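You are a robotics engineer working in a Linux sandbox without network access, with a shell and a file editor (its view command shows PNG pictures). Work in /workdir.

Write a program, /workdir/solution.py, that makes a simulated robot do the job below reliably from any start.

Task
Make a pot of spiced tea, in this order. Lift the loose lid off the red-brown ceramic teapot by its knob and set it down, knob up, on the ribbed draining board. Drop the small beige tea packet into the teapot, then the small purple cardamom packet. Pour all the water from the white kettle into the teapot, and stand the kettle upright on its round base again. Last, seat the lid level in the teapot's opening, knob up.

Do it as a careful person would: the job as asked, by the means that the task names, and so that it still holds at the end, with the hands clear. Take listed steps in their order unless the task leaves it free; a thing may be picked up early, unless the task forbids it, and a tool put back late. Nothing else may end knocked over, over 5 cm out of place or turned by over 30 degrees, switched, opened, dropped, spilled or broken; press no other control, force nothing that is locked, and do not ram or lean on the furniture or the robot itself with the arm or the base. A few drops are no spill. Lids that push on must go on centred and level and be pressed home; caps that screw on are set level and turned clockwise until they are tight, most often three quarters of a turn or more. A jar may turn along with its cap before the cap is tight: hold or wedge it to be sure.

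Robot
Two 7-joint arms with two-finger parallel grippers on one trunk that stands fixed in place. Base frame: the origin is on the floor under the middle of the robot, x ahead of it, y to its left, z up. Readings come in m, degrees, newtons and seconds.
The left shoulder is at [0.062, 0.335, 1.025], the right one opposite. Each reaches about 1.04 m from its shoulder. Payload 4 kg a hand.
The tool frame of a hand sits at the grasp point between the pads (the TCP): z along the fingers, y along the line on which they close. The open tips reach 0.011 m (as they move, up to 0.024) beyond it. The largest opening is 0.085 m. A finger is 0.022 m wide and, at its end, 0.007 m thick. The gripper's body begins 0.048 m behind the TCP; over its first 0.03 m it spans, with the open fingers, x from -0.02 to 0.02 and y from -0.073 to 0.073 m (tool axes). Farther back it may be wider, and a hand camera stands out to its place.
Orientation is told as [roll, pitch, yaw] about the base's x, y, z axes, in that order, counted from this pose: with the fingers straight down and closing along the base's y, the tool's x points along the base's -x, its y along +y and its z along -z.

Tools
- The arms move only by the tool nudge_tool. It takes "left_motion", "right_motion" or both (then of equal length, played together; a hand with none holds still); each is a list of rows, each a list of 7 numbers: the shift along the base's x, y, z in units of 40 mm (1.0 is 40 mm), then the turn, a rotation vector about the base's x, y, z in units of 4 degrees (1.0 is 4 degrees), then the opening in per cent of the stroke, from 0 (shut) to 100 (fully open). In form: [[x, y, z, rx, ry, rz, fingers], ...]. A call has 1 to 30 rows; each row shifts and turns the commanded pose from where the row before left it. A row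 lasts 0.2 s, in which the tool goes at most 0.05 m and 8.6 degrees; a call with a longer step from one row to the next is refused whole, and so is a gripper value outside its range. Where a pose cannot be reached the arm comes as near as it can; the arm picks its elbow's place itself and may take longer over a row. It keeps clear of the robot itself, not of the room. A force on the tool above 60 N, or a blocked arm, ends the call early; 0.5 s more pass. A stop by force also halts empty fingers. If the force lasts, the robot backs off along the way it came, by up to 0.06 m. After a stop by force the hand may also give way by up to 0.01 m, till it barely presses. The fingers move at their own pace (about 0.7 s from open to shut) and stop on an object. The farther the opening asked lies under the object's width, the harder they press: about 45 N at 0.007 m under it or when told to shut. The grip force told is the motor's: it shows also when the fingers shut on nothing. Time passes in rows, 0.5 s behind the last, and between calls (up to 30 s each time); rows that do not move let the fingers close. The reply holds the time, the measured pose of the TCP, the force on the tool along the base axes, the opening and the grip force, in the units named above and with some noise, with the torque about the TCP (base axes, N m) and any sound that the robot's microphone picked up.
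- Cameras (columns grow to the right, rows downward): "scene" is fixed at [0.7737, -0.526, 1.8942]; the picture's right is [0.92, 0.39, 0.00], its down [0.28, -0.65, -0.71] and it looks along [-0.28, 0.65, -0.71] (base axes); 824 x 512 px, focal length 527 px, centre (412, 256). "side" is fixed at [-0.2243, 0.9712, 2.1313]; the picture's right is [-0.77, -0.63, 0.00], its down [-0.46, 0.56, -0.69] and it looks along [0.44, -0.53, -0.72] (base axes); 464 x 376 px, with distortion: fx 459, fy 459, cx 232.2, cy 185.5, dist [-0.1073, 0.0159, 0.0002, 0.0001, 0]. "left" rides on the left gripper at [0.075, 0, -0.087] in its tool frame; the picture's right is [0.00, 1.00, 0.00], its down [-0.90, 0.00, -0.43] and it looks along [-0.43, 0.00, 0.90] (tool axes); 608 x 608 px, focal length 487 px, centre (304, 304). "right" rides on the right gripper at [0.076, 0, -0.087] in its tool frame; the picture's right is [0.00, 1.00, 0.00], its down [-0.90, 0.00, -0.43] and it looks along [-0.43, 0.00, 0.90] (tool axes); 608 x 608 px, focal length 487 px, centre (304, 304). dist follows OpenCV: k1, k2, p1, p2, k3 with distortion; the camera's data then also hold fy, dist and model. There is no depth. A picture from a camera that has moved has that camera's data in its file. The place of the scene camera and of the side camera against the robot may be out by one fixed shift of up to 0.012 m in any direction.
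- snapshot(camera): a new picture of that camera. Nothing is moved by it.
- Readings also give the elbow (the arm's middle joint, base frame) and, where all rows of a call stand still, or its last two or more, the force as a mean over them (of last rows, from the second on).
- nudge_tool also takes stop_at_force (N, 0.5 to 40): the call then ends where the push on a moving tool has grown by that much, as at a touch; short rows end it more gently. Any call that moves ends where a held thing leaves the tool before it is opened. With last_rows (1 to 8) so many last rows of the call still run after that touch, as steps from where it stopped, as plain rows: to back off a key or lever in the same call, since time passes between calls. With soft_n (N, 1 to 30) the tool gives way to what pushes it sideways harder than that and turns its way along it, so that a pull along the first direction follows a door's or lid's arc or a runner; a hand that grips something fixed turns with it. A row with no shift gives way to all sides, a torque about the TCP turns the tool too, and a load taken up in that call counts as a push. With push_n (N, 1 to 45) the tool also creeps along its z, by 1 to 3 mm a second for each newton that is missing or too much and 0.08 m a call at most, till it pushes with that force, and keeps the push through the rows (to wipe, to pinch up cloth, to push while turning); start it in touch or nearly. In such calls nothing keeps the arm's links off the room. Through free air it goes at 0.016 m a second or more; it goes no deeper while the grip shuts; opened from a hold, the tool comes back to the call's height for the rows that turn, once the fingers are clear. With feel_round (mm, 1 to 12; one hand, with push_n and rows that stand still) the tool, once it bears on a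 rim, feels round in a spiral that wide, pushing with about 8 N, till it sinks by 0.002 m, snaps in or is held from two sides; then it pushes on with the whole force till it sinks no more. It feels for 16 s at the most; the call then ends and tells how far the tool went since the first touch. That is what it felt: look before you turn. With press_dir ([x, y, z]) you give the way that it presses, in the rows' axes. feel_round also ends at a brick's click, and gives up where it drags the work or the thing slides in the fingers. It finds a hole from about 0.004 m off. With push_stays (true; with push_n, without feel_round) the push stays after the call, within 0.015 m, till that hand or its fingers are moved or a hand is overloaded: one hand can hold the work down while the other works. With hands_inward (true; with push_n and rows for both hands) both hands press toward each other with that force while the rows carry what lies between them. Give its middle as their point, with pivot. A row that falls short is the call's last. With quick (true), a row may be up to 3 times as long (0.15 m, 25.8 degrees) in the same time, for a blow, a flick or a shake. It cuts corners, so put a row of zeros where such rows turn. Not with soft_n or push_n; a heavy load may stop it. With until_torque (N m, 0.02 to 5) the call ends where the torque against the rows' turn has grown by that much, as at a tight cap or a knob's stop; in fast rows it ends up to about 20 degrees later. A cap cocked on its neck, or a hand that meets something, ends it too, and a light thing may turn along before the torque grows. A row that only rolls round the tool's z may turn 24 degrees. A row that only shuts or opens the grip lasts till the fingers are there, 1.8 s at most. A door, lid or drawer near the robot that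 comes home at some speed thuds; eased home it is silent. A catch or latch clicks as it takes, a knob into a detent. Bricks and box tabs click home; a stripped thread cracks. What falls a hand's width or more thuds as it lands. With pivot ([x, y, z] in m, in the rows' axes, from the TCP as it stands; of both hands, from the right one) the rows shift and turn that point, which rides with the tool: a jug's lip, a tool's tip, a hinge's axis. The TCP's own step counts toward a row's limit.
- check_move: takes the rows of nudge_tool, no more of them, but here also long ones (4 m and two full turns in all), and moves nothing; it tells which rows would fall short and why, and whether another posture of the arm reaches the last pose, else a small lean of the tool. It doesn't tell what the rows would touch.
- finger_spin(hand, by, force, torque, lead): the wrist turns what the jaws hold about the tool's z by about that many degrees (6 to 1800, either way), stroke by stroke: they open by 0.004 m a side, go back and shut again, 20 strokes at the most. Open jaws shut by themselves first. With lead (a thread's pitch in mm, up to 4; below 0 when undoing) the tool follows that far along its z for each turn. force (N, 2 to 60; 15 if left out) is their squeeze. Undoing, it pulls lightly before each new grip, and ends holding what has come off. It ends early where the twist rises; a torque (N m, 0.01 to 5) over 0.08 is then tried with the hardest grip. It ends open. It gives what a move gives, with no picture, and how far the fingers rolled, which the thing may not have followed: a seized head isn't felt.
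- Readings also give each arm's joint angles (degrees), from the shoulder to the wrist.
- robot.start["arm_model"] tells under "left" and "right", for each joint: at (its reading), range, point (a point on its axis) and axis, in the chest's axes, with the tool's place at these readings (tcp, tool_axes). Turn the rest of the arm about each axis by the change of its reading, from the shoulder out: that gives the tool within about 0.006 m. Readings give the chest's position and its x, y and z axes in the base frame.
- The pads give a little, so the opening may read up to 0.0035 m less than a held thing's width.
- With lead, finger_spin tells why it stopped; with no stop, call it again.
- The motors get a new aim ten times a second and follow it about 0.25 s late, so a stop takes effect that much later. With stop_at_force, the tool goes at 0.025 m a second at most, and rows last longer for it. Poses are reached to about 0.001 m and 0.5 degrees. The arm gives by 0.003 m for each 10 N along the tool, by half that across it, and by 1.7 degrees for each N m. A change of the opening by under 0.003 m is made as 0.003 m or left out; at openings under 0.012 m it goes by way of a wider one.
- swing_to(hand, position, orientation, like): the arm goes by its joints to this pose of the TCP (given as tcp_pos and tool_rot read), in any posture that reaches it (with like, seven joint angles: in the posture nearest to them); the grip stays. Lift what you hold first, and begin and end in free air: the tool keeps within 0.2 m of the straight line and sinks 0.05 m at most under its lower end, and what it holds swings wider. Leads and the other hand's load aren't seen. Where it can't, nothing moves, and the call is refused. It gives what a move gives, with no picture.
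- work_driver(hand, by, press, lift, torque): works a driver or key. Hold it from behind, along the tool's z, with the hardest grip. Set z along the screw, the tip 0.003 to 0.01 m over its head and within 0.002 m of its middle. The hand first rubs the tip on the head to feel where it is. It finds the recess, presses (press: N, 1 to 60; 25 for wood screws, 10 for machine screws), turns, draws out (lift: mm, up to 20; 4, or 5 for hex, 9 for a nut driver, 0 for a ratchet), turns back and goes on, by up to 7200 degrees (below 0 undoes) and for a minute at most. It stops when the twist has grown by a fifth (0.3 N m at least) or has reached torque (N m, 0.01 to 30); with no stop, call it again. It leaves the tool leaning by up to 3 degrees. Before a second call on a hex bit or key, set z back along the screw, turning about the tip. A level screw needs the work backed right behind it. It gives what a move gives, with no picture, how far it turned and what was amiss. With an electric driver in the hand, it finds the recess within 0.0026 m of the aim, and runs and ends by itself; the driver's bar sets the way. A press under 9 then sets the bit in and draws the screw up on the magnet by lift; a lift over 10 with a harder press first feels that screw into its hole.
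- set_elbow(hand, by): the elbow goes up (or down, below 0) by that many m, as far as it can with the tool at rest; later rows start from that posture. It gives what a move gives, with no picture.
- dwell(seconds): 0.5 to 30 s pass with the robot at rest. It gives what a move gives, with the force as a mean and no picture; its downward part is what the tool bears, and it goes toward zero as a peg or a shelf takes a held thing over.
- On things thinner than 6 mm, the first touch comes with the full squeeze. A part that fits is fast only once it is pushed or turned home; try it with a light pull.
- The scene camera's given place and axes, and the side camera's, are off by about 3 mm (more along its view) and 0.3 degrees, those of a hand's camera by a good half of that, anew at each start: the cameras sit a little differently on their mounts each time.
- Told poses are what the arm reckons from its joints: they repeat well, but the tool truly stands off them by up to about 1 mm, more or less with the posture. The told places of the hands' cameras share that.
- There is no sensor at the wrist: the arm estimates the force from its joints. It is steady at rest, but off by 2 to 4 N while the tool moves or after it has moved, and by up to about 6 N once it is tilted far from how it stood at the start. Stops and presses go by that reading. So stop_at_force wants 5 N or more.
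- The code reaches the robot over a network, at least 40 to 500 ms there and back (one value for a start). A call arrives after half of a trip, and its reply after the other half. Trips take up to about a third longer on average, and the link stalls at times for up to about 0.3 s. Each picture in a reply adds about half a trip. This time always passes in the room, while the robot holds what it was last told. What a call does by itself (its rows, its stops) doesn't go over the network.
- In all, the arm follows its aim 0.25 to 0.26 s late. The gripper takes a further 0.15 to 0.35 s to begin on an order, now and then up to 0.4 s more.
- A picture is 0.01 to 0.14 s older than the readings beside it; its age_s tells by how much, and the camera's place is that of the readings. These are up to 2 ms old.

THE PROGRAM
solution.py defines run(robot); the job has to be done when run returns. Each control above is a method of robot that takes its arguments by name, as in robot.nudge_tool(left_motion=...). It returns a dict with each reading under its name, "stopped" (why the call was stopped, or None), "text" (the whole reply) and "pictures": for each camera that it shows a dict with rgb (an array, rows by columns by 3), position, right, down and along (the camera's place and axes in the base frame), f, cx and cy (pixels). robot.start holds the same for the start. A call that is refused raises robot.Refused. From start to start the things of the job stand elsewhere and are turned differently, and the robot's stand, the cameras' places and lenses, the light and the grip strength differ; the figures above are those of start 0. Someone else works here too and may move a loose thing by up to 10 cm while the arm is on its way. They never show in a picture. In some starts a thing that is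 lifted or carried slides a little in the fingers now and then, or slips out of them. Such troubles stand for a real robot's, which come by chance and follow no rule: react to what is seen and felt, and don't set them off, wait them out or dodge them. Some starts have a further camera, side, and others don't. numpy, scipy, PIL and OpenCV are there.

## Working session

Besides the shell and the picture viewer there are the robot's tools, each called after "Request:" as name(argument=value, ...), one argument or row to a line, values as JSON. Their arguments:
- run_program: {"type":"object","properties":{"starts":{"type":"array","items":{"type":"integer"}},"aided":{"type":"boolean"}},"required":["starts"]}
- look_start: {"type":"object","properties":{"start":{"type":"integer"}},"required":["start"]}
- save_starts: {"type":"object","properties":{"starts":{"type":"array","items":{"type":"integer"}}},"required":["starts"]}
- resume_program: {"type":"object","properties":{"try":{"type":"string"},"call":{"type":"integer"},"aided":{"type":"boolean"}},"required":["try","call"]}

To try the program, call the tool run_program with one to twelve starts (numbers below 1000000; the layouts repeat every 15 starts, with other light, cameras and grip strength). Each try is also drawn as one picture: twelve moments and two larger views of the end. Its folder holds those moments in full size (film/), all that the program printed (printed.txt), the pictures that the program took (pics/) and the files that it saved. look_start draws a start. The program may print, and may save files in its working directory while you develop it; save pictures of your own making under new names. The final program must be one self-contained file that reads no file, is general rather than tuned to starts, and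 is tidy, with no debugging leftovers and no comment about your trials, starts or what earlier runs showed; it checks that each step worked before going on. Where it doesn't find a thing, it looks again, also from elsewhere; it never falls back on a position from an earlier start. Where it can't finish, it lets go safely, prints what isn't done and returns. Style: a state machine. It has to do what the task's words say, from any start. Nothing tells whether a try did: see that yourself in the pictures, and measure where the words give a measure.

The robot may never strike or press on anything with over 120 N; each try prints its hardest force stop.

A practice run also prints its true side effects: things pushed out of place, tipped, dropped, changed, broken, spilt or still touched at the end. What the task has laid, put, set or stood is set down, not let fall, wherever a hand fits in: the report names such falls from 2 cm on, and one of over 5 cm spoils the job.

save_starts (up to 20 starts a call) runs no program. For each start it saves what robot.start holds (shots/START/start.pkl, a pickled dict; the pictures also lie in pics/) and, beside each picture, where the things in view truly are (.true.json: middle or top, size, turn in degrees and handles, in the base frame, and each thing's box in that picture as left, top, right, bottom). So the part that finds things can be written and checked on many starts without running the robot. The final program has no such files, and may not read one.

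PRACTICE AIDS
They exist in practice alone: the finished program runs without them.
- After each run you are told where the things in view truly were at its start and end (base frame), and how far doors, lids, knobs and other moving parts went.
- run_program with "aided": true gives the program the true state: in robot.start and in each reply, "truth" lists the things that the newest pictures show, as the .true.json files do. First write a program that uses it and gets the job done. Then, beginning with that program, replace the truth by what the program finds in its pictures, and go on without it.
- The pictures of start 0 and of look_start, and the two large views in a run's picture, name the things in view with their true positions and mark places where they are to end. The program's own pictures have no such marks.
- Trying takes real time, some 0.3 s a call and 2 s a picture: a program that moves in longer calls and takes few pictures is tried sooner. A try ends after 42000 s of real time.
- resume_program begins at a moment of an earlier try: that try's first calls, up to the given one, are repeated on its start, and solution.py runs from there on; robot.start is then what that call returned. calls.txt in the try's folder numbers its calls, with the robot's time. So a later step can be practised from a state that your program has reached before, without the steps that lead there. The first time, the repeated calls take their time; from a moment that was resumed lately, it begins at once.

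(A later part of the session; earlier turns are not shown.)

```bash
cd /workdir && cat mk.sh && wc -l src/* dev/*.py && cat dev/hook.py && cat src/a_base.py
```

```text
#!/bin/bash
# mk.sh final | dry | wet
cd /workdir; cat src/[a-z]_*.py > solution.py
case $1 in dry) sed 's/__POURS__/False/' dev/hook.py >> solution.py;; wet) sed 's/__POURS__/True/' dev/hook.py >> solution.py;; esac
python3 -m py_compile solution.py
   87 src/a_base.py
   90 src/c_pic.py
  123 src/d_fit.py
   40 src/e_things.py
  196 src/f_find.py
  173 src/g_arm.py
  493 src/h_job.py
   15 dev/data.py
   71 dev/hook.py
   72 dev/kin.py
   49 dev/lib.py
   13 dev/mont.py
   46 dev/mv.py
   21 dev/rect.py
 1489 total


# ---- development hook
import pickle as _pickle, builtins as _b, time as _time
POURS = __POURS__
_LOG = open('log.txt', 'w'); _TR = {}; _S = {'n': 0, 'state': '', 'job': None, 't': 0, 'bad': 0}
np.set_printoptions(precision=1, suppress=True, linewidth=200)
def print(*a):
    _b.print(f"{_S['t']:6.1f}", *a, file=_LOG, flush=True)
    if a and str(a[0])[:3] in ('Set', 'Not', 'The', '!! '): _b.print(_S['t'], *a, flush=True)
_NAMES = {'teapot': 'teapot', 'teapot lid': 'lid', 'assam packet': 'beige', 'cardamom packet': 'purple', 'kettle': 'kettle', 'kettle base': 'base'}
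def _origin(n, t):
    c = np.array(t['centre'])
    if n == 'teapot': return at_height(c + .0038 * heading(t['yaw']), t['foot_top_z'][0])
    if n == 'lid': return c - .02 * UP
    if n == 'kettle': return c - turn(0, 0, t['yaw']) @ [.032, 0, .098]
    return c
_call0 = Arm._call
def _call(self, control, **kw):
    r = _call0(self, control, **kw); _S['t'] = r['time_s']; j = _S['job']
    if r['stopped']: print('   stop', control, r['stopped'][:90], 'F', r['left_contact_force'], 'p', r['left_tcp_pos'], 'w', r['left_width'])
    if 'heard' in r['text'] or 'sound' in r['text'].lower(): print('   sound', [l for l in r['text'].split('\n') if 'heard' in l or 'sound' in l.lower()], [k for k in r if 'sound' in k or 'hear' in k])
    if control == 'swing_to': print('   swing', r['left_tcp_pos'], np.round(r['left_joint angles']))
    if control == 'snapshot':
        _S['seen'] = []
        for t in r.get('truth', []):
            n = _NAMES.get(t['name']); o = _TR.get(t['name']); _TR[t['name']] = t
            if n: _S['seen'].append(n)
            if n and o and n != j.held and _S.get('lastheld_' + n) is None:
                d = np.linalg.norm(np.array(o['centre']) - t['centre'])
                if d > .004: print('!! moved' if d > .012 else '   moved', n, o['centre'], o['yaw'], '->', t['centre'], t['yaw'], 'tilt', t['tilt'], 'in', _S['state'])
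            if n: _S['lastheld_' + n] = True if n == j.held else None
        _S['n'] += 1; cam = kw['camera']
        _pickle.dump(dict(r['pictures'][cam], truth=dict(_TR), p=self.pose.place, R=self.pose.axes, w=self.width, shift=self.camera_shift, held=j.held, hold=j.hold and tuple(j.hold)), open(f"{_S['n']:03d}_{_S['state']}_{cam}.pkl", 'wb'))
    if j.held: _S['lastheld_' + j.held] = True
    return r
Arm._call = _call
def _truth(name):
    for k, n in _NAMES.items():
        if n == name and k in _TR: return _TR[k]
def _err(name, pose):
    t = _truth(name)
    if pose is None: return 'NONE'
    if t is None: return f'{pose.place*1000}'
    return f"{(pose.place - _origin(name, t)) * 1000}{'' if name in _S.get('seen', []) else '(stale)'}"
def _wrap(name, after):
    f = getattr(Job, name)
    def g(self, *a, **k):
        r = f(self, *a, **k); after(self, r, *a); return r
    setattr(Job, name, g)
_wrap('see', lambda s, r, name, p: print(f"   #{_S['n']} see", name, ('NONE' if r is None else 'ok') if name == 'ribs' else _err(name, r)))
_wrap('look', lambda s, r: s.held and print(f"   #{_S['n']} held", s.held, s.hold.place * 1000, 'err', _err(s.held, s.arm.pose.then(s.hold)), 'w', s.arm.width, s.arm.grip_force))
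_wrap('pot_from_afar', lambda s, r: print(f"   #{_S['n']} afar", _err('teapot', r), list(s.camera_errors)))
_wrap('look_at_kettle', lambda s, r: print(f"   #{_S['n']} kettle", _err('kettle', r), turn_between(np.eye(3), r.axes), 'seat', (s.seat.place - (np.array(_truth('base')['centre']) if _truth('base') else 0))[:2] * 1000, 'true tilt', (_truth('kettle') or {}).get('tilt')))
_wrap('measure_kettle', lambda s, r: print(f"   #{_S['n']} hang", (s.hold.inverse().place - HANDLE_GRIP.place) * 1000, turn_between(np.eye(3), HANDLE_GRIP.then(s.hold).axes), 'w', s.arm.width, s.arm.grip_force, 'centre err', _truth('kettle') and 'kettle' in _S['seen'] and (s.arm.pose.then(s.hold).point([.032, 0, .098]) - _truth('kettle')['centre']) * 1000))
_wrap('lower_onto', lambda s, r, pose, f: print('   lowered', r, (s.arm.pose.then(s.hold).place - pose.place) * 1000))
_wrap('packet_side', lambda s, r, n: print('   side', r))
for _st in State:
    def _mk(st):
        f = getattr(Job, st.name.lower())
        def g(self):
            _S['state'] = st.name.lower(); print(st.name); return f(self)
        setattr(Job, st.name.lower(), g)
    _mk(_st)
_side0 = pouring_side
def pouring_side(pot):
    r = _side0(pot); print('   pour side', r, 'pot', pot.place * 1000, azimuth_of(pot.axes[:, 0])); return r
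def run(robot):
    j = _S['job'] = Job(robot)
    for t in robot.start.get('truth', []): _TR[t['name']] = t
    j.run(); print('   shift', j.arm.camera_shift * 1000, 'cpu', _time.process_time())
"""Makes a pot of spiced tea with the left arm.

Lengths are in metres and angles in degrees, in the robot's base frame unless said otherwise.
"""
from collections import Counter
from contextlib import suppress
from enum import Enum
from typing import NamedTuple, Optional

import cv2
import numpy as np
from scipy.ndimage import map_coordinates
from scipy.spatial.transform import Rotation

# ---------------------------------------------------------------------------- geometry

UP = np.array([0.0, 0.0, 1.0])
FINGERS_DOWN = np.diag([-1.0, 1.0, -1.0])


def unit(vector):
    return vector / np.linalg.norm(vector, axis=-1, keepdims=True)


def heading(azimuth):
    """Level unit vector."""
    return np.array([np.cos(np.radians(azimuth)), np.sin(np.radians(azimuth)), 0.0])


def azimuth_of(vector):
    return float(np.degrees(np.arctan2(vector[1], vector[0])))


def wrapped(angle):
    return (angle + 180.0) % 360.0 - 180.0


def apart(a, b):
    """Distance seen from above."""
    return np.linalg.norm(np.asarray(a)[..., :2] - np.asarray(b)[..., :2], axis=-1)


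def at_height(point, z):
    return np.array([point[0], point[1], z])


def turn(*vector):
    """Rotation matrix of a rotation vector."""
    return Rotation.from_rotvec(vector, degrees=True).as_matrix()


def turn_between(a, b):
    """Rotation vector that takes the axes a to the axes b."""
    return Rotation.from_matrix(b @ a.T).as_rotvec(degrees=True)


class Pose(NamedTuple):
    """A place and a set of axes (the matrix's columns)."""
    place: np.ndarray
    axes: np.ndarray

    def point(self, local):
        return self.place + np.asarray(local) @ self.axes.T

    def local(self, point):
        return (np.asarray(point) - self.place) @ self.axes

    def then(self, other):
        """The pose `other`, which is given relative to this one."""
        return Pose(self.point(other.place), self.axes @ other.axes)

    def inverse(self):
        return Pose(-self.place @ self.axes, self.axes.T)

    def shifted(self, shift):
        return Pose(self.place + shift, self.axes)

    def backed(self, distance):
        """Drawn back along its own z."""
        return self.shifted(-distance * self.axes[:, 2])


def hand_axes(azimuth, lean=0.0):
    """Fingers down, the camera on the side of `azimuth`; `lean` swings the tips that way."""
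    return turn(0, 0, azimuth + 180) @ turn(0, lean, 0) @ FINGERS_DOWN
```

```bash
cd /workdir && cat src/g_arm.py
```

```text
# ---------------------------------------------------------------------------- the arm

SHOULDER = np.array([0.062, 0.335, 1.025])
WRIST_BEHIND = 0.309
STROKE = 0.085
CAMERA = np.array([0.075, 0.0, -0.087])
ABOVE_FINGERS = np.array([-0.235, 0.0, 0.972])  # the camera's line of sight that the fingers leave free
LEVEL_HAND_POSTURE = [-36, 19, -39, 107, 95, 33, -101]
TRAVEL_HEIGHT = COUNTER + 0.25


class Setback(Exception):
    """A step did not work."""


def tip_reach(width):
    """How far the finger tips stand beyond the TCP at this opening."""
    return 0.024 - 0.057 * (1 - np.sqrt(1 - (width / 0.114 - 0.1045) ** 2))


def finger_pads(width):
    """The dark pads and the pale plates that carry them, in the tool's frame."""
    tip, parts = tip_reach(width) - 0.0013, []
    corner = ring(0.0048, 0.0, 0, 90, 5)[:, :2] + (0.0059, tip - 0.0048)
    face = np.vstack([corner, [(0.0107, tip - 0.037)]])
    for side in (1, -1):
        front, back, outside = side * (width / 2 + np.array([0.0, 0.0016, 0.0068]))
        parts.append(Solid(np.vstack([box((x, -x), (front, back), [z]) for x, z in face]), "dark", 60))
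        parts.append(Solid(box([0.0107], (back, outside), (tip - 0.037, tip - 0.0024)), "light", 50))
    return parts


def finger_blocks(width):
    """Each finger and its knuckle as convex blocks, in the tool's frame."""
    tip, half = tip_reach(width), width / 2
    finger = box((-0.012, 0.012), (half, half + 0.009), (tip, tip - 0.04))
    knuckle = np.vstack([box((-0.019, 0.019), (half + 0.002, half + 0.022), [tip - 0.044]),
                         box((-0.02, 0.02), (0.012, 0.073), [-0.051])])
    return [block * (1, side, 1) for block in (finger, knuckle) for side in (1, -1)]


def wrist_distance(pose):
    return np.linalg.norm(pose.backed(WRIST_BEHIND).place - SHOULDER)


def within_reach(pose):
    return 0.27 < wrist_distance(pose) < 0.715


def drawn_in(pose):
    """The pose, shifted level toward the shoulder until the arm reaches it."""
    inward = unit(at_height(SHOULDER - pose.backed(WRIST_BEHIND).place, 0.0))
    for distance in np.arange(0.0, 0.2, 0.01):
        if wrist_distance(pose.shifted(distance * inward)) < 0.71:
            break
    return pose.shifted(distance * inward)


def overhead(pose):
    return drawn_in(Pose(at_height(pose.place, max(pose.place[2], TRAVEL_HEIGHT)), pose.axes))


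def elbow_up_posture(pose):
    """Rough joint angles for a pose with the fingers more or less down."""
    bearing = azimuth_of(pose.backed(WRIST_BEHIND).place - SHOULDER)
    roll = wrapped(bearing - azimuth_of(pose.axes[:, 1]) - 90.0)
    return [-bearing, 20, 0, 90, 0, 70, roll]


def viewing(target, distance, azimuth=0.0, lean=15.0):
    """The hand's pose for a clear picture of `target`."""
    axes = hand_axes(azimuth, lean)
    return Pose(target - axes @ (CAMERA + distance * ABOVE_FINGERS), axes)


class Arm:
    """The left arm, its gripper and the cameras."""

    def __init__(self, robot):
        self.robot = robot
        self.camera_shift = np.zeros(3)
        self.fixed_cameras = [name for name in ("scene", "side") if name in robot.start["pictures"]]
        self._note(robot.start)
        self.opening = min(self.width, STROKE)

    def _note(self, reply):
        axes = Rotation.from_euler("xyz", reply["left_tool_rot"], degrees=True).as_matrix() @ FINGERS_DOWN
        self.pose = Pose(np.array(reply["left_tcp_pos"], float), axes)
        self.width = reply["left_width"]
        self.grip_force = reply["left_grip_force"]
        return reply

    def _call(self, control, **arguments):
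        try:
            return self._note(getattr(self.robot, control)(**arguments))
        except self.robot.Refused as refusal:
            raise Setback(f"{control} was refused: {refusal}") from refusal

    def _nudge(self, stops, **options):
        """One row to each stop; returns why the call was stopped, or None."""
        rows = [[*(b.place - a.place) / 0.04, *turn_between(a.axes, b.axes) / 4, 100 * self.opening / STROKE]
                for a, b in zip([self.pose, *stops], stops)]
        return self._call("nudge_tool", left_motion=np.array(rows).tolist(), **options)["stopped"]

    def _stops(self, poses, pace, spin):
        stops = []
        for a, b in zip([self.pose, *poses], poses):
            shift, rotation = b.place - a.place, turn_between(a.axes, b.axes)
            count = int(max(np.linalg.norm(shift) / pace, np.linalg.norm(rotation) / spin) + 0.999) or 1
            stops += [Pose(a.place + share * shift, turn(*share * rotation) @ a.axes)
                      for share in np.arange(1, count + 1) / count]
        return stops

    def _expect(self, pose, stopped):
        if stopped:
            raise Setback(stopped)
        if np.linalg.norm(self.pose.place - pose.place) > 0.008 or \
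                np.linalg.norm(turn_between(self.pose.axes, pose.axes)) > 4:
            raise Setback("the arm fell short of a pose")

    def move(self, *poses, pace=0.03, spin=7.0):
        """Goes through the poses on straight lines, by at most `pace` and `spin` a row."""
        stops = self._stops(poses, pace, spin)
        for first in range(0, len(stops), 30):
            batch = stops[first:first + 30]
            self._expect(batch[-1], self._nudge(batch))

    def feel(self, pose, force, pace=0.002):
        """Creeps toward a pose until it meets that force; returns the distance left."""
        self._nudge(self._stops([pose], pace, 2.0)[:30], stop_at_force=force)
        return np.linalg.norm(self.pose.place - pose.place)

    def rise(self):
        if self.pose.place[2] < TRAVEL_HEIGHT - 0.02:
            self.move(overhead(self.pose))

    def travel(self, pose, posture=None):
        """Rises above the things on the counter, swings over by the joints and comes down to the pose."""
        self.rise()
        high = overhead(pose)
        orientation = Rotation.from_matrix(high.axes @ FINGERS_DOWN).as_euler("xyz", degrees=True)
        reply = self._call("swing_to", hand="left", position=high.place.tolist(), orientation=orientation.tolist(),
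                           like=[float(angle) for angle in posture or elbow_up_posture(high)])
        self._expect(high, reply["stopped"])
        if high.place[2] > pose.place[2]:
            self.move(drawn_in(pose))

    def grip(self, opening):
        self.opening = float(np.clip(opening, 0.0, STROKE))
        self._nudge([self.pose])

    def dwell(self, seconds):
        self._call("dwell", seconds=seconds)

    def look(self, camera="left", fingers_in_front=True):
        data = self._call("snapshot", camera=camera)["pictures"][camera]
        picture = Picture(data)
        if camera == "left":
            picture.eye += self.pose.axes @ self.camera_shift
            for block in finger_blocks(self.width)[0 if fingers_in_front else 2:]:
                picture.hide(self.pose.point(block), 5 if fingers_in_front else 0)
        return picture

    def calibrate(self):
        """Finds how the hand's camera sits on its mount from where it sees the open fingers."""
        picture = self.look()
        picture.clear[:] = 1
        fit = fit_outline([picture], finger_pads(self.width), self.pose, (0.003, 0.003, 0.003, 0, 0, 0))
        if fit.support > 0.7:
            self.camera_shift -= self.pose.local(fit.pose.place)
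        return fit.support > 0.7
```

```bash
cd /workdir && cat src/h_job.py
```

```text
# ---------------------------------------------------------------------------- grips and paths

LID_GRIP = Pose(np.array([0.0, 0.0, 0.0495]), hand_axes(0))
PACKET_LEAN = 25.0
HANDLE_GRIP = Pose(np.array([0.1227, 0.0, 0.142]), turn(0, -3, 0) @ hand_axes(90, 66)).backed(-0.005)

# Tilt of the kettle, height of its lip over the rim, and how far the lip stays short of the middle.
POUR_PATH = np.array([(15, 0.235, 0.040), (30, 0.170, 0.030), (45, 0.115, 0.020), (55, 0.080, 0.012),
                      (60, 0.068, 0.008), (70, 0.035, 0.006), (80, 0.013, 0.005), (90, 0.005, 0.005),
                      (108, 0.005, 0.005)])
DRY_TILT = 50.0

OVERVIEWS = {
    "counter": viewing(np.array([0.48, 0.42, COUNTER]), 0.48, 0, 35),
    "board": viewing(np.array([0.62, 0.08, COUNTER]), 0.51, 0, 38),
    "near board": viewing(np.array([0.42, 0.15, COUNTER]), 0.45, 0, 22),
    "far counter": viewing(np.array([0.55, 0.55, COUNTER]), 0.50, 35, 38),
    "near counter": viewing(np.array([0.30, 0.45, COUNTER]), 0.42, 0, 12),
}
WALL_VIEWS = [viewing(np.array([0.48, 0.42, 1.33]) + 0.1 * hand_axes(azimuth, 72) @ ABOVE_FINGERS, 0.1, azimuth, 72)
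              for azimuth in (40, 60, 20)]


def packet_grip(packet, level, azimuth):
    """The tool's pose on a packet, from the side nearest to `azimuth`, and the packet's width there."""
    short_side = azimuth_of(packet.axes[:, 0])
    quarters = round(wrapped(azimuth - short_side) / 90)
    azimuth, width = short_side + 90 * quarters, PACKET_SIDES[1 - quarters % 2]
    tips = at_height(packet.place, level + 0.0066) - 0.006 * heading(azimuth)
    return Pose(tips, hand_axes(azimuth, PACKET_LEAN)).backed(tip_reach(width)), width


def hand_flanks(width):
    """Points on the outer sides of the open hand, in the tool's frame."""
    flank = spaced(np.array([[0, width / 2 + 0.017, 0.02], [0, width / 2 + 0.025, -0.03], [0, 0.073, -0.05],
                             [-0.02, 0.073, -0.08], [-0.04, 0.03, -0.16]]), 16)[0]
    return np.vstack([flank, flank * (1, -1, 1)])


def pouring(pot, azimuth, tilt):
    """The kettle's pose when it is tilted toward `azimuth` with its lip over the teapot."""
    height, short = (np.interp(tilt, POUR_PATH[:, 0], POUR_PATH[:, column]) for column in (1, 2))
    axes = turn(0, 0, azimuth + 180) @ turn(0, -tilt, 0)
    return Pose(pot.point([0, 0, RIM + height]) - short * heading(azimuth) - axes @ KETTLE_LIP, axes)


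def pouring_side(pot):
    """The direction in which to pour: easy for the arm, and not over the teapot's spout."""
    def awkwardness(azimuth):
        distances = [wrist_distance(pouring(pot, azimuth, tilt).then(HANDLE_GRIP)) for tilt in POUR_PATH[:, 0]]
        off_spout = abs(wrapped(2 * (azimuth - azimuth_of(pot.axes[:, 0])))) / 2
        return abs(azimuth - 62) + 1.5 * max(0, 15 - off_spout) + 1000 * max(0, 0.30 - min(distances))
    return min(range(20, 95, 5), key=awkwardness)


def way_out(seat):
    """Poses that take the kettle from its base toward the robot, under the cupboard and past the toaster."""
    homeward = unit(at_height(-seat.place, 0.0))
    return [seat.shifted(out * homeward + up * UP) for out, up in ((0.0, 0.055), (0.13, 0.13), (0.24, 0.175))]


# ---------------------------------------------------------------------------- the job


class State(Enum):
    SURVEY = "look round"
    GRASP_LID = "take the lid by its knob"
    PARK_LID = "set the lid on the draining board"
    GRASP_PACKET = "take a packet"
    DROP_PACKET = "drop the packet into the teapot"
    GRASP_KETTLE = "take the kettle"
    POUR = "pour the water"
    STAND_KETTLE = "stand the kettle on its base"
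    SEAT_LID = "seat the lid in the teapot"
    WITHDRAW = "take the hand away"


# Where to go on from when a state loses the thing that it carries.
WHEN_LOST = {State.PARK_LID: State.GRASP_LID, State.SEAT_LID: State.GRASP_LID,
             State.DROP_PACKET: State.GRASP_PACKET,
             State.POUR: State.GRASP_KETTLE, State.STAND_KETTLE: State.GRASP_KETTLE}
GOALS = {"lid off": "the lid set down on the draining board", "beige": "the tea packet in the teapot",
         "purple": "the cardamom packet in the teapot", "water": "the water poured into the teapot",
         "kettle": "the kettle back on its base", "lid on": "the lid seated in the teapot"}
HELD_WIDTHS = {"lid": (0.014, 0.024), "beige": (0.044, 0.068), "purple": (0.044, 0.068), "kettle": (0.019, 0.034)}
SETBACKS_PER_STATE = 6


class Job:
    def __init__(self, robot):
        self.arm = Arm(robot)
        self.goals = list(GOALS)
        self.known = {}          # where each thing was last seen
        self.held = None         # the name of the thing in the hand
        self.hold = None         # its pose in the tool's frame
        self.seat = None         # the kettle's pose in the middle of its base
        self.handle_bias = None  # takes a measured hold of the kettle to the true one
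        self.camera_errors = {}  # how far off each fixed camera sees the teapot

    def run(self):
        state, setbacks = State.SURVEY, Counter()
        while state:
            try:
                state = getattr(self, state.name.lower())()
            except Setback as setback:
                print(f"Setback while trying to {state.value}: {setback}")
                setbacks[state] += 1
                if setbacks[state] > SETBACKS_PER_STATE:
                    self.give_up()
                    break
                state = self.recover(state)
        print("Not done: " + "; ".join(GOALS[goal] for goal in self.goals) if self.goals else "The tea is made.")

    # ---- seeing

    def see(self, name, picture):
        """Looks for a thing in a picture."""
        if name == "ribs":
            return find_ribs(picture)
        if name in ("beige", "purple"):
            return find_packet(picture, name)
        pot = find_pot(picture, self.known.get("teapot"))
        if name == "teapot":
            return pot
        if pot is None or pot_is_open(picture, pot):
            return find_lid(picture)
        return find_lid_on_pot(picture, pot) or find_lid(picture) or lid_seat(pot)

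    def look(self):
        """A picture from the hand, in which a held thing is measured and then left out."""
        picture = self.arm.look()
        if self.held:
            self.check_grip()
            part = LID_DISC if self.held == "lid" else Solid(PACKET, self.held)
            slack = (0.003, 0.002, 0.005, 3, 3, 0) if self.held == "lid" else (0.005, 0.005, 0.004, 6, 6, 6)
            fit = measure_held(picture, [part], self.arm.pose.then(self.hold), self.arm.pose.place, slack)
            if fit.support > 0.6:
                self.hold = self.arm.pose.inverse().then(fit.pose)
            picture.hide(self.arm.pose.then(self.hold).point(part.points), 8)
        return picture

    def locate(self, name):
        """Where a thing is: where it was last seen, else where a search finds it."""
        if self.known.get(name) is None:
            self.known[name] = self.search(name)
        return self.known[name]

    def search(self, name):
        first = "counter" if name == "teapot" or (name == "lid" and "lid off" in self.goals) else "board"
        for view in sorted(OVERVIEWS, key=lambda view: view != first):
            self.arm.travel(OVERVIEWS[view])
            found = self.see(name, self.look())
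            if found is not None:
                return found
        for camera in self.arm.fixed_cameras:
            found = self.see(name, self.arm.look(camera))
            if found is not None:
                return found
        raise Setback(f"found no {name} anywhere")

    def confirm(self, name, picture, tolerance):
        """Takes a thing's place from a new picture; it has to be about where it was."""
        before, now = self.known[name], self.see(name, picture)
        self.known[name] = now
        if now is None:
            raise Setback(f"{name}: not where it was")
        if apart(before.place, now.place) > tolerance:
            raise Setback(f"{name}: moved by {apart(before.place, now.place):.3f} m")
        return now

    def look_at_pot(self):
        """Looks into the teapot with an empty hand, and notes how the fixed cameras see it."""
        self.arm.travel(viewing(self.locate("teapot").point([0, 0, RIM]), 0.24, -90))
        picture = self.look()
        pot = self.confirm("teapot", picture, 0.05)
        for camera in self.arm.fixed_cameras:
            seen = find_pot(self.arm.look(camera), pot)
            if seen is not None and apart(seen.place, pot.place) < 0.035:
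                self.camera_errors[camera] = seen.place - pot.place
        return picture

    def pot_from_afar(self):
        """The teapot's pose by a fixed camera while the kettle is in the hand, or None if it is hidden."""
        pot = self.known["teapot"]
        for camera, error in self.camera_errors.items():
            picture = self.arm.look(camera)
            picture.hide(self.arm.pose.then(self.hold).point(KETTLE_BODY.points + error))
            seen = find_pot(picture, pot.shifted(error))
            if seen is not None:
                return seen.shifted(-error)
        return None

    def measure_kettle(self):
        """Finds from its handle how the kettle hangs in the hand."""
        self.check_grip()
        picture = self.arm.look(fingers_in_front=False)
        handle = KETTLE_HANDLE._replace(count=120)
        guess = self.arm.pose.then(self.hold)
        fits = [measure_held(picture, [handle], guess.shifted(slide * UP), self.arm.pose.place,
                             (0.0015, 0.004, 0.006, 3, 4, 4)) for slide in (0.0, -0.007, 0.007)]
        fit = best_fit(fits, 0.5, 0.3)
        if fit is not None:
            measured = self.arm.pose.inverse().then(fit.pose)
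            self.handle_bias = self.handle_bias or measured.inverse().then(self.hold)
            self.hold = measured.then(self.handle_bias)

    # ---- handling

    def holding(self):
        low, high = HELD_WIDTHS.get(self.held, (0.0, 0.0))
        return low < self.arm.width < high and self.arm.grip_force > 2.0

    def check_grip(self):
        if not self.holding():
            raise Setback(f"{self.held}: not in the fingers")

    def take(self, name, grip, opening):
        """Goes the last way to `grip` and closes on the thing."""
        if self.arm.feel(grip, 20, pace=0.005) > 0.004 and self.arm.feel(grip, 20) > 0.004:
            raise Setback(f"{name}: something is in the way of the fingers")
        self.arm.grip(opening)
        self.held, self.hold = name, self.arm.pose.inverse().then(self.known.pop(name))
        self.check_grip()

    def tool_for(self, pose):
        """The tool's pose that brings the held thing to `pose`."""
        return pose.then(self.hold.inverse())

    def lower_onto(self, pose, force):
        """Lowers the held thing until it bears; returns whether that is as low as `pose`."""
        self.arm.move(self.tool_for(pose.shifted(0.014 * UP)), pace=0.012)
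        goal = self.tool_for(pose.shifted(-0.004 * UP))
        bears_low = self.arm.feel(goal, force) < 0.0065 or self.arm.feel(goal, force) < 0.009
        self.check_grip()
        return bears_low

    def release(self, opening):
        self.arm.grip(opening)
        self.held = None

    def clutter(self, but=None):
        """Points on the loose things whose places are known."""
        shapes = {"teapot": np.vstack([POT_BODY.points, POT_SPOUT, POT_HANDLE, POT_SPOUT * (-1, 1, 1)]),
                  "lid": np.vstack([LID_DISC.points, LID_KNOB.points]), "beige": PACKET, "purple": PACKET}
        return np.vstack([np.zeros(3)] + [self.known[name].point(points) for name, points in shapes.items()
                                          if name != but and self.known.get(name) is not None])

    def free_spot(self):
        """A place well within the ribs, in easy reach and clear of the other things."""
        ribs, clutter = self.locate("ribs"), self.clutter()
        low, high = ribs.min(axis=0)[0], ribs.max(axis=0)[0]

        def merit(spot):
            room, depth = apart(clutter, spot).min(), depth_within(ribs, spot)
            return (min(room, 0.11) + 3 * min(room, 0.06) + 3 * min(depth, 0.06) + 0.2 * depth
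                    - 0.05 * apart(spot, SHOULDER) - 2 * max(0, apart(spot, SHOULDER) - 0.58))
        return max(box(np.arange(low[0], high[0], 0.01), np.arange(low[1], high[1], 0.01), [BOARD]), key=merit)

    def packet_side(self, name):
        """The azimuth from which the hand has the most room at a packet."""
        packet, ribs, clutter = self.known[name], self.locate("ribs"), self.clutter(but=name)

        def crowding(azimuth):
            grip, width = packet_grip(packet, BOARD, azimuth)
            flanks = grip.point(hand_flanks(width))
            room = np.linalg.norm(flanks[:, None] - clutter, axis=2).min()
            overhang = np.mean([max(0.0, -depth_within(ribs, point)) for point in flanks])
            roll = abs(elbow_up_posture(grip)[6])
            return ((not within_reach(grip)) + (not within_reach(grip.backed(0.05))) + (roll > 150)
                    + 10 * max(0.0, 0.025 - room) + overhang + 1e-4 * roll)
        return min(azimuth_of(packet.axes[:, 0]) + np.arange(0, 360, 90), key=crowding)

    def level_under(self, packet):
        off_board = depth_within(self.known["ribs"], packet.place) < -0.045
        return COUNTER if off_board and packet.place[2] - PACKET_THICKNESS / 2 < BOARD - 0.0045 else BOARD

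    # ---- the states

    def survey(self):
        self.arm.grip(STROKE)
        calibrated = False
        for view, names in (("board", ("ribs", "beige", "purple")), ("counter", ("teapot", "lid"))):
            self.arm.travel(OVERVIEWS[view])
            calibrated = calibrated or self.arm.calibrate()
            picture = self.look()
            self.known.update({name: self.see(name, picture) for name in names})
        for name in ("ribs", "beige", "purple", "teapot"):
            self.locate(name)
        return State.GRASP_LID

    def grasp_lid(self):
        lid = upright(self.locate("lid").place)
        self.arm.grip(0.05)
        self.arm.travel(lid.then(LID_GRIP).backed(0.10))
        lid = upright(self.confirm("lid", self.look(), 0.03).place)
        self.arm.move(drawn_in(lid.then(LID_GRIP).backed(0.035)))
        lid = self.known["lid"] = upright(self.confirm("lid", self.look(), 0.008).place)
        self.take("lid", lid.then(LID_GRIP), 0.0)
        self.arm.move(drawn_in(self.arm.pose.backed(0.04)), pace=0.015)
        self.look()
        return State.PARK_LID if "lid off" in self.goals else State.SEAT_LID

    def park_lid(self):
        carry_height = COUNTER + RIM + 0.03
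        spot = self.free_spot()
        self.arm.move(*(drawn_in(self.tool_for(upright(at_height(place, carry_height))))
                        for place in (self.arm.pose.place, spot - 0.05 * heading(0))))
        picture = self.look()
        for name in ("beige", "purple"):
            self.known[name] = self.see(name, picture) or self.known.get(name)
        spot = self.free_spot()
        self.arm.move(self.tool_for(upright(spot + 0.04 * UP)))
        self.look()
        if not self.lower_onto(upright(spot), 8):
            self.known["beige"] = self.known["purple"] = None
            raise Setback("something lies under the lid")
        self.known["lid"] = self.arm.pose.then(self.hold)
        self.release(0.05)
        self.arm.move(drawn_in(self.arm.pose.backed(0.10)))
        lid = self.confirm("lid", self.look(), 0.12)
        if depth_within(self.known["ribs"], lid.place) < 0.0:
            raise Setback("the lid is not on the ribs")
        self.goals.remove("lid off")
        return State.GRASP_PACKET

    def grasp_packet(self):
        name = self.goals[0]
        packet = self.locate(name)
        side = self.packet_side(name)
        grip, width = packet_grip(packet, BOARD, side)
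        self.arm.grip(width + 0.02)
        self.arm.travel(grip.backed(0.11).shifted(0.05 * UP))
        grip, _ = packet_grip(self.confirm(name, self.look(), 0.02), BOARD, side)
        self.arm.move(drawn_in(grip.backed(0.045)))
        packet = self.confirm(name, self.look(), 0.008)
        grip, seen_width = packet_grip(packet, self.level_under(packet), side)
        if seen_width != width:
            raise Setback(f"{name}: turned")
        self.take(name, grip, width - 0.003)
        self.arm.move(drawn_in(grip.backed(0.06)), pace=0.02)
        self.look()
        return State.DROP_PACKET

    def drop_packet(self):
        name = self.held
        mouth = self.locate("teapot").point([0, 0, RIM])
        self.arm.travel(Pose(mouth + 0.145 * UP + 0.03 * heading(90), hand_axes(-90)))
        mouth = self.confirm("teapot", self.look(), 0.03).point([0, 0, RIM])
        axes = hand_axes(-90, -45)

        def dipped(depth):
            corners = self.hold.point(PACKET) @ axes.T
            middle = (corners.min(axis=0) + corners.max(axis=0)) / 2
            return Pose(mouth - at_height(middle, corners[:, 2].min() + depth), axes)
        self.arm.move(dipped(-0.03))
        self.look()
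        if self.arm.feel(dipped(0.012), 8, pace=0.005) > 0.006 and self.arm.feel(dipped(0.012), 8) > 0.006:
            raise Setback("the packet does not go into the opening")
        self.check_grip()
        self.release(self.arm.width + 0.015)
        self.arm.move(self.arm.pose.shifted(0.05 * UP))
        return self.check_packet(name)

    def check_packet(self, name):
        for _ in range(3):
            with suppress(Setback):
                if packet_in_pot(self.look_at_pot(), self.known["teapot"], name):
                    break
                self.known[name] = self.search(name)
                return State.GRASP_PACKET
        self.goals.remove(name)
        return State.GRASP_PACKET if "purple" in self.goals else State.GRASP_KETTLE

    def look_at_kettle(self):
        for view in WALL_VIEWS:
            self.arm.travel(view, LEVEL_HAND_POSTURE)
            picture = self.look()
            kettle = self.seat and find_kettle([picture], [self.seat], lean=3)
            kettle = kettle or find_kettle([picture], search_kettle(picture), lean=3 if self.seat else 0)
            if kettle is not None:
                self.seat = find_base(picture, kettle) or self.seat or kettle
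                return kettle
        raise Setback("found no kettle")

    def grasp_kettle(self):
        self.arm.grip(0.047)
        kettle = self.look_at_kettle()
        self.arm.travel(kettle.then(HANDLE_GRIP).backed(0.10), LEVEL_HAND_POSTURE)
        self.known["kettle"] = near = find_kettle([self.look()], [kettle])
        if near is None or apart(near.place, kettle.place) > 0.012:
            raise Setback("the kettle is not where it was")
        grip = near.then(HANDLE_GRIP)
        self.arm.move(grip.backed(0.04), pace=0.02)
        self.take("kettle", grip, 0.0)
        self.hold, self.handle_bias = HANDLE_GRIP.inverse(), None
        self.measure_kettle()
        self.arm.move(grip.shifted(0.05 * UP), pace=0.008)
        self.measure_kettle()
        return State.POUR if "water" in self.goals else State.STAND_KETTLE

    def pour(self):
        self.carry_kettle(way_out(self.seat)[1:])
        self.measure_kettle()
        hanging = self.hold
        slide = hanging.inverse().place[2] - HANDLE_GRIP.place[2]
        square = HANDLE_GRIP.shifted(slide * UP).inverse()
        pot = self.known["teapot"]
        seen = self.pot_from_afar()
        side = pouring_side(pot)

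        def tilt_through(tilts, **speed):
            self.arm.move(*(pouring(pot, side, tilt).then((hanging if tilt < 35 else square).inverse())
                            for tilt in tilts), **speed)
            self.check_grip()
        tilt_through((15,), pace=0.025, spin=4)
        seen = self.pot_from_afar()
        tilt_through((30, 45, DRY_TILT), pace=0.025, spin=4)
        seen = self.pot_from_afar()
        if POURS:
            tilt_through((55, 60), spin=1.5)
            tilt_through(np.arange(63, 109, 3), spin=0.61)
            self.arm.dwell(3.0)
            tilt_through(np.arange(100, 55, -10), spin=2.5)
        self.goals.remove("water")
        tilt_through((45, 30, 15), pace=0.025, spin=4)
        self.carry_kettle(way_out(self.seat)[:0:-1])
        return State.STAND_KETTLE

    def carry_kettle(self, poses):
        self.arm.move(*map(self.tool_for, poses), pace=0.025, spin=4)
        self.check_grip()

    def stand_kettle(self):
        for height in (0.05, 0.025):
            self.measure_kettle()
            self.carry_kettle([self.seat.shifted(height * UP)])
        self.measure_kettle()
        self.lower_onto(self.seat, 15)
        self.release(0.047)
        self.arm.move(self.arm.pose.backed(0.10), pace=0.02)
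        kettle = self.look_at_kettle()
        if apart(kettle.place, self.seat.place) > 0.009 or kettle.axes[2, 2] < np.cos(np.radians(2.5)):
            raise Setback("the kettle does not stand level in the middle of its base")
        if "water" in self.goals:
            return State.GRASP_KETTLE
        self.goals.remove("kettle")
        return State.GRASP_LID

    def seat_lid(self):
        hover = lid_seat(self.locate("teapot")).shifted(0.085 * UP - 0.045 * heading(0))
        self.arm.move(drawn_in(self.tool_for(upright(at_height(self.arm.pose.place, hover.place[2])))),
                      self.tool_for(hover))
        seat = lid_seat(self.confirm("teapot", self.look(), 0.025))
        self.arm.move(self.tool_for(seat.shifted(0.03 * UP)), pace=0.02)
        if not self.lower_onto(seat, 8):
            raise Setback("the lid does not go into the opening")
        self.known["lid"] = seat
        self.release(0.05)
        self.arm.move(self.arm.pose.backed(0.10))
        picture = self.look()
        pot = self.confirm("teapot", picture, 0.12)
        lid = find_lid_on_pot(picture, pot)
        if lid is None or apart(lid.place, pot.place) > 0.006:
            raise Setback("the lid is not seated")
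        self.goals.remove("lid on")
        return State.WITHDRAW

    def withdraw(self):
        self.arm.grip(STROKE)
        self.arm.travel(OVERVIEWS["near counter"])

    # ---- trouble

    def recover(self, state):
        """Gets the hand into free air and tells the state to go on with."""
        with suppress(Setback):
            self.arm.dwell(0.5)
            if self.holding():
                self.arm.move(drawn_in(self.arm.pose.shifted(0.03 * UP)), pace=0.015)
            else:
                self.release(max(self.arm.opening, 0.047))
                self.arm.move(drawn_in(self.arm.pose.backed(0.08)), pace=0.02)
        if self.holding():
            return {State.GRASP_LID: State.PARK_LID if "lid off" in self.goals else State.SEAT_LID,
                    State.GRASP_PACKET: State.DROP_PACKET, State.GRASP_KETTLE: State.STAND_KETTLE}.get(state, state)
        return WHEN_LOST.get(state, state)

    def give_up(self):
        pass


def run(robot):
    Job(robot).run()
```

```bash
cd /workdir && cat src/c_pic.py src/d_fit.py src/e_things.py
```

```text
# ---------------------------------------------------------------------------- pictures


class Picture:
    """A camera's picture with its geometry and its colours."""

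    def __init__(self, data):
        self.eye = np.array(data["position"], float)
        self.axes = np.array([data["right"], data["down"], data["along"]], float).T
        self.focal = np.array([data["f"], data.get("fy", data["f"])], float)
        self.centre = np.array([data["cx"], data["cy"]], float) - 0.5
        self.distortion = data.get("dist", (0.0, 0.0))[:2]
        rgb = cv2.GaussianBlur(np.asarray(data["rgb"], np.float32), (0, 0), 0.9)
        grey = rgb.mean(axis=2)
        self.size = np.array(grey.shape[::-1])
        self.clear = np.ones(grey.shape, np.uint8)

        # Colours are log ratios against the pale surroundings, which takes out light and cast.
        logs = np.log(rgb + 4.0)
        tint = logs[..., :2] - logs[..., 1:]
        pale = (grey >= 0.8 * np.percentile(grey, 70)) & (np.abs(tint).max(axis=2) < 0.35)
        if pale.any():
            tint -= np.median(tint[pale], axis=0)
        white = np.median(grey[pale]) if pale.any() else grey.max()
        red, yellow = tint[..., 0], tint[..., 1]
        light = np.log((grey + 8.0) / (white + 8.0))
        self.masks = {
            "red": (red > 0.42) & (yellow > 0.0) & (rgb[..., 0] > 12),
            "purple": (red > 0.15) & (yellow < -0.3) & (light > -2.3),
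            "beige": ((red + 2 * yellow > 0.25) & (yellow > 0.08) & (red < 0.27) & (red < yellow + 0.03)
                      & (light > -0.55)),
            "beige in the pot": (yellow > 0.2) & (red < yellow + 0.1),
            "purple in the pot": (red > 0.1) & (yellow < -0.12),
        }
        self.layers = {
            "light": light,
            "dark": -light,
            "red": 1.7 * np.clip(red - 0.03, 0.0, 0.29) * np.clip(1 + 4 * yellow, 0.0, 1.0),
            "purple": 1.7 * np.clip(-yellow - 0.03, 0.0, 0.29),
            "beige": 2 * np.clip(yellow + red / 2, 0.0, 0.22) * np.clip(2.5 - 5 * red, 0.0, 1.0),
        }

    def _stretch(self, plane):
        square = (plane ** 2).sum(axis=-1, keepdims=True)
        return 1 + self.distortion[0] * square + self.distortion[1] * square ** 2

    def pixels(self, points):
        seen = (np.asarray(points) - self.eye) @ self.axes
        plane = seen[..., :2] / np.maximum(seen[..., 2:], 1e-3)
        return self.centre + self.focal * plane * self._stretch(np.clip(plane, -1.5, 1.5))

    def rays(self, pixels):
        plane = bent = (np.asarray(pixels, float) - self.centre) / self.focal
        for _ in range(6):
            plane = bent / self._stretch(plane)
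        return unit(np.concatenate([plane, np.ones_like(plane[..., :1])], axis=-1) @ self.axes.T)

    def on_level(self, pixels, z):
        """Where the pixels' rays meet the height z."""
        rays = self.rays(pixels)
        return self.eye + rays * (z - self.eye[2]) / np.minimum(rays[..., 2:], -1e-3)

    def read(self, layer, pixels, outside=0.0):
        return map_coordinates(layer, [pixels[..., 1], pixels[..., 0]], np.float32, 1, cval=outside)

    def shows(self, pixels):
        return self.read(self.clear, pixels) > 0.5

    def stencil(self, points, margin=0):
        """The pixels that a convex thing covers."""
        covered = np.zeros_like(self.clear)
        corners = np.clip(self.pixels(points), -9999, 9999).round().astype(np.int32)
        cv2.fillConvexPoly(covered, cv2.convexHull(corners), 1)
        return cv2.dilate(covered, np.ones((2 * margin + 1,) * 2, np.uint8)) > 0

    def hide(self, points, margin=5):
        """Leaves out of account what a convex thing covers."""
        self.clear[self.stencil(points, margin)] = 0

    def mask(self, colour, grain=3):
        found = (self.masks[colour] & (self.clear > 0)).astype(np.uint8)
        return cv2.morphologyEx(found, cv2.MORPH_OPEN, np.ones((grain, grain), np.uint8))

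    def flat_view(self, layer, plane, half, step):
        """A layer as it lies on a plane, and the place of each of its cells."""
        ticks = np.arange(-half, half, step)
        places = plane.point(np.stack(np.meshgrid(ticks, ticks, [0.0], indexing="ij"), axis=-1)[:, :, 0])
        return self.read(layer, self.pixels(places)), places


# ---------------------------------------------------------------------------- outline fitting


def ring(radius, z, first=0.0, last=360.0, count=61):
    angles = np.radians(np.linspace(first, last, count))
    return np.stack([radius * np.cos(angles), radius * np.sin(angles), np.full(count, z)], axis=1)


def lathed(*profile):
    """Points on a round body with this profile of (radius, height)."""
    return np.vstack([ring(radius, z) for radius, z in profile])


def box(xs, ys, zs):
    return np.array([(x, y, z) for x in xs for y in ys for z in zs], float)


def spaced(line, count):
    """Evenly spread points on a line of corners, and its direction at each."""
    lengths = np.concatenate([[0.0], np.cumsum(np.linalg.norm(np.diff(line, axis=0), axis=1))])
    marks = (np.arange(count) + 0.5) / count * lengths[-1]
    before = np.searchsorted(lengths, marks) - 1
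    directions = unit(line[before + 1] - line[before])
    return line[before] + directions * (marks - lengths[before])[:, None], directions


class Solid(NamedTuple):
    """A convex part that has more of `layer` than what lies behind it (None: any contrast)."""
    points: np.ndarray
    layer: Optional[str]
    count: int = 80

    def outline(self, eye):
        """Points of the outline as seen from `eye`, and the outward direction at each."""
        ahead = unit(self.points.mean(axis=0) - eye)
        across = unit(np.cross(ahead, np.eye(3)[np.abs(ahead).argmin()]))
        seen = (self.points - eye) @ np.column_stack([across, np.cross(ahead, across), ahead])
        flat = 1000 * seen[:, :2] / np.maximum(seen[:, 2:], 1e-3)
        corners = cv2.convexHull(flat.astype(np.float32), returnPoints=False)[:, 0]
        points, directions = spaced(self.points[np.append(corners, corners[0])], self.count)
        return points, unit(np.cross(directions, points - eye))


class Tube(NamedTuple):
    """A bent round bar, given by its centre line."""
    points: np.ndarray
    radius: float
    layer: Optional[str]
    count: int = 40

    def outline(self, eye):
        centres, directions = spaced(self.points, self.count)
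        outward = unit(np.cross(directions, centres - eye))
        return (np.vstack([centres + self.radius * outward, centres - self.radius * outward]),
                np.vstack([outward, -outward]))


class Fit(NamedTuple):
    pose: Pose
    support: float  # share of the outline in view that has an edge on it
    seen: float     # share of the outline that is in view


def outline_in(picture, part, pose):
    """A part's outline: its points in the thing's frame, their pixels and the outward normals."""
    points, outward = part.outline(pose.local(picture.eye))
    pixels = picture.pixels(pose.point(points))
    return points, pixels, unit(picture.pixels(pose.point(points + 1e-4 * outward)) - pixels)


def find_edges(picture, part, pixels, normals, reach):
    """The clearest edge along each normal: how many pixels out it lies, and whether there is one."""
    steps = np.arange(-reach - 2.0, reach + 2.5)
    samples = pixels[:, None] + normals[:, None] * steps[:, None]
    along = normals[:, None, ::-1] * (1, -1)
    layer = picture.layers[part.layer or "light"]
    profile = np.mean([picture.read(layer, samples + k * along, np.nan) for k in (-1.5, 0, 1.5)], axis=0)
    profile[~picture.shows(samples)] = np.nan
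    fall = np.nan_to_num(profile[:, :-2] - profile[:, 2:])
    fall = fall if part.layer else np.abs(fall)
    rows = np.arange(len(fall))
    peaks = (fall[:, 1:-1] >= fall[:, :-2]) & (fall[:, 1:-1] >= fall[:, 2:])
    nearness = 1 - 0.5 * (steps[2:-2] / reach) ** 2
    best = (np.minimum(fall[:, 1:-1], 0.3) * nearness * peaks).argmax(axis=1)
    left, top, right = (fall[rows, best + k] for k in range(3))
    between = (left - right) / np.minimum(2 * (left - 2 * top + right), -1e-6)
    return steps[2 + best] + np.clip(between, -0.5, 0.5), (top > 0.04) & peaks[rows, best]


def varied(pose, change):
    """The pose shifted along and turned about its own axes."""
    return pose.then(Pose(change[:3], turn(*change[3:])))


def fit_outline(pictures, parts, guess, slack, reaches=(24, 16, 10, 6, 4, 3)):
    """Moves a thing's model from `guess` until its outline lies on the pictures' edges.

    `slack` is how far the guess may be out, along and about the thing's own axes.
    """
    slack, amounts = np.array(slack, float), np.zeros(6)
    for reach in reaches:
        pose = varied(guess, amounts * slack)
        probes = [varied(guess, (amounts + 0.01 * step) * slack) for step in np.eye(6)]
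        slopes, gaps, shown = [], [], []
        for picture in pictures:
            for part in parts:
                points, pixels, normals = outline_in(picture, part, pose)
                gap, found = find_edges(picture, part, pixels, normals, reach)
                moved = np.array([picture.pixels(probe.point(points)) for probe in probes]) - pixels
                slopes.append(((moved * normals).sum(axis=2).T / 0.01)[found])
                gaps.append(gap[found])
                shown.append(picture.shows(pixels))
        slopes, gaps, shown = np.vstack(slopes), np.concatenate(gaps), np.concatenate(shown)
        step = np.zeros(6)
        for scale in np.geomspace(reach, max(1.0, reach / 6), 6):
            weights = 0.1 / (1 + ((gaps - slopes @ step) / scale) ** 2) ** 2
            weighted = slopes.T * weights
            step = np.linalg.solve(weighted @ slopes + np.eye(6), weighted @ gaps - amounts)
        amounts += step
    on_edge = (np.abs(gaps - slopes @ step) < 2.0).sum()
    return Fit(varied(guess, amounts * slack), on_edge / max(shown.sum(), 1), shown.mean())


# ---------------------------------------------------------------------------- the things

COUNTER = 0.910
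BOARD = COUNTER + 0.008
RIB_PITCH = 0.024

# Teapot: origin under its middle, x toward the spout.
RIM = 0.119
POT_BODY = Solid(lathed((0.051, 0.010), (0.061, 0.025), (0.069, 0.042), (0.070, 0.056), (0.0695, 0.068),
                        (0.0665, 0.081), (0.062, 0.096), (0.053, 0.107), (0.045, 0.116)), "red", 120)
POT_MOUTH = Solid(ring(0.038, RIM), "dark")
POT_SPOUT = np.array([[0.082, 0, 0.062], [0.100, 0, 0.080], [0.112, 0, 0.097], [0.125, 0, 0.112]])
POT_HANDLE = np.array([[-0.085, 0, 0.097], [-0.100, 0, 0.095], [-0.112, 0, 0.083], [-0.116, 0, 0.065]])

# Lid: origin under the middle of the flange that goes into the teapot.
LID_FLANGE = 0.010
LID_DISC = Solid(lathed((0.043, 0.0106), (0.040, 0.0135), (0.020, 0.022)), "red")
LID_RIM = Solid(ring(0.043, 0.0106), None)
LID_KNOB = Solid(lathed((0.008, 0.031), (0.010, 0.035), (0.008, 0.039)), None, 30)

# Packets: origin in the middle, x along the short side.
PACKET_SIDES = (0.050, 0.058)
PACKET_THICKNESS = 0.014
PACKET = np.vstack([box((-0.025, 0.025), (-0.0255, 0.0255), (-0.005, 0.005)),
                    box((-0.0215, 0.0215), (-0.029, 0.029), (-0.005, 0.005))])

# Kettle: origin under its middle, x toward the handle.
KETTLE_SEAT = COUNTER + 0.016
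KETTLE_LIP = np.array([-0.081, 0.0, 0.194])
KETTLE_BODY = Solid(lathed((0.0808, 0.0055), (0.060, 0.200), (0.058, 0.202), (0.0345, 0.209)), None, 120)
KETTLE_HANDLE = Tube(np.array([
    [0.066, 0, 0.1775], [0.087, 0, 0.1795], [0.0965, 0, 0.180], [0.107, 0, 0.1775], [0.1165, 0, 0.1695],
    [0.122, 0, 0.158], [0.125, 0, 0.1145], [0.127, 0, 0.073], [0.124, 0, 0.0595], [0.1165, 0, 0.0485],
    [0.105, 0, 0.043], [0.085, 0, 0.0375]]), 0.012, None, 50)
KETTLE_GAUGE = Solid(np.vstack([ring(0.0768, 0.033, -112, -92, 4), ring(0.0655, 0.143, -112, -92, 4)]), "dark", 60)
KETTLE_SWITCH = Solid(box((0.099, 0.1235), (-0.012, 0.012), (0.020, 0.025)) @ turn(0, 0, -60).T, "dark", 24)
KETTLE = (KETTLE_BODY, KETTLE_HANDLE, KETTLE_GAUGE, KETTLE_SWITCH)
KETTLE_BASE = Solid(lathed((0.0895, -0.016), (0.0885, 0.007)), None, 120)
```

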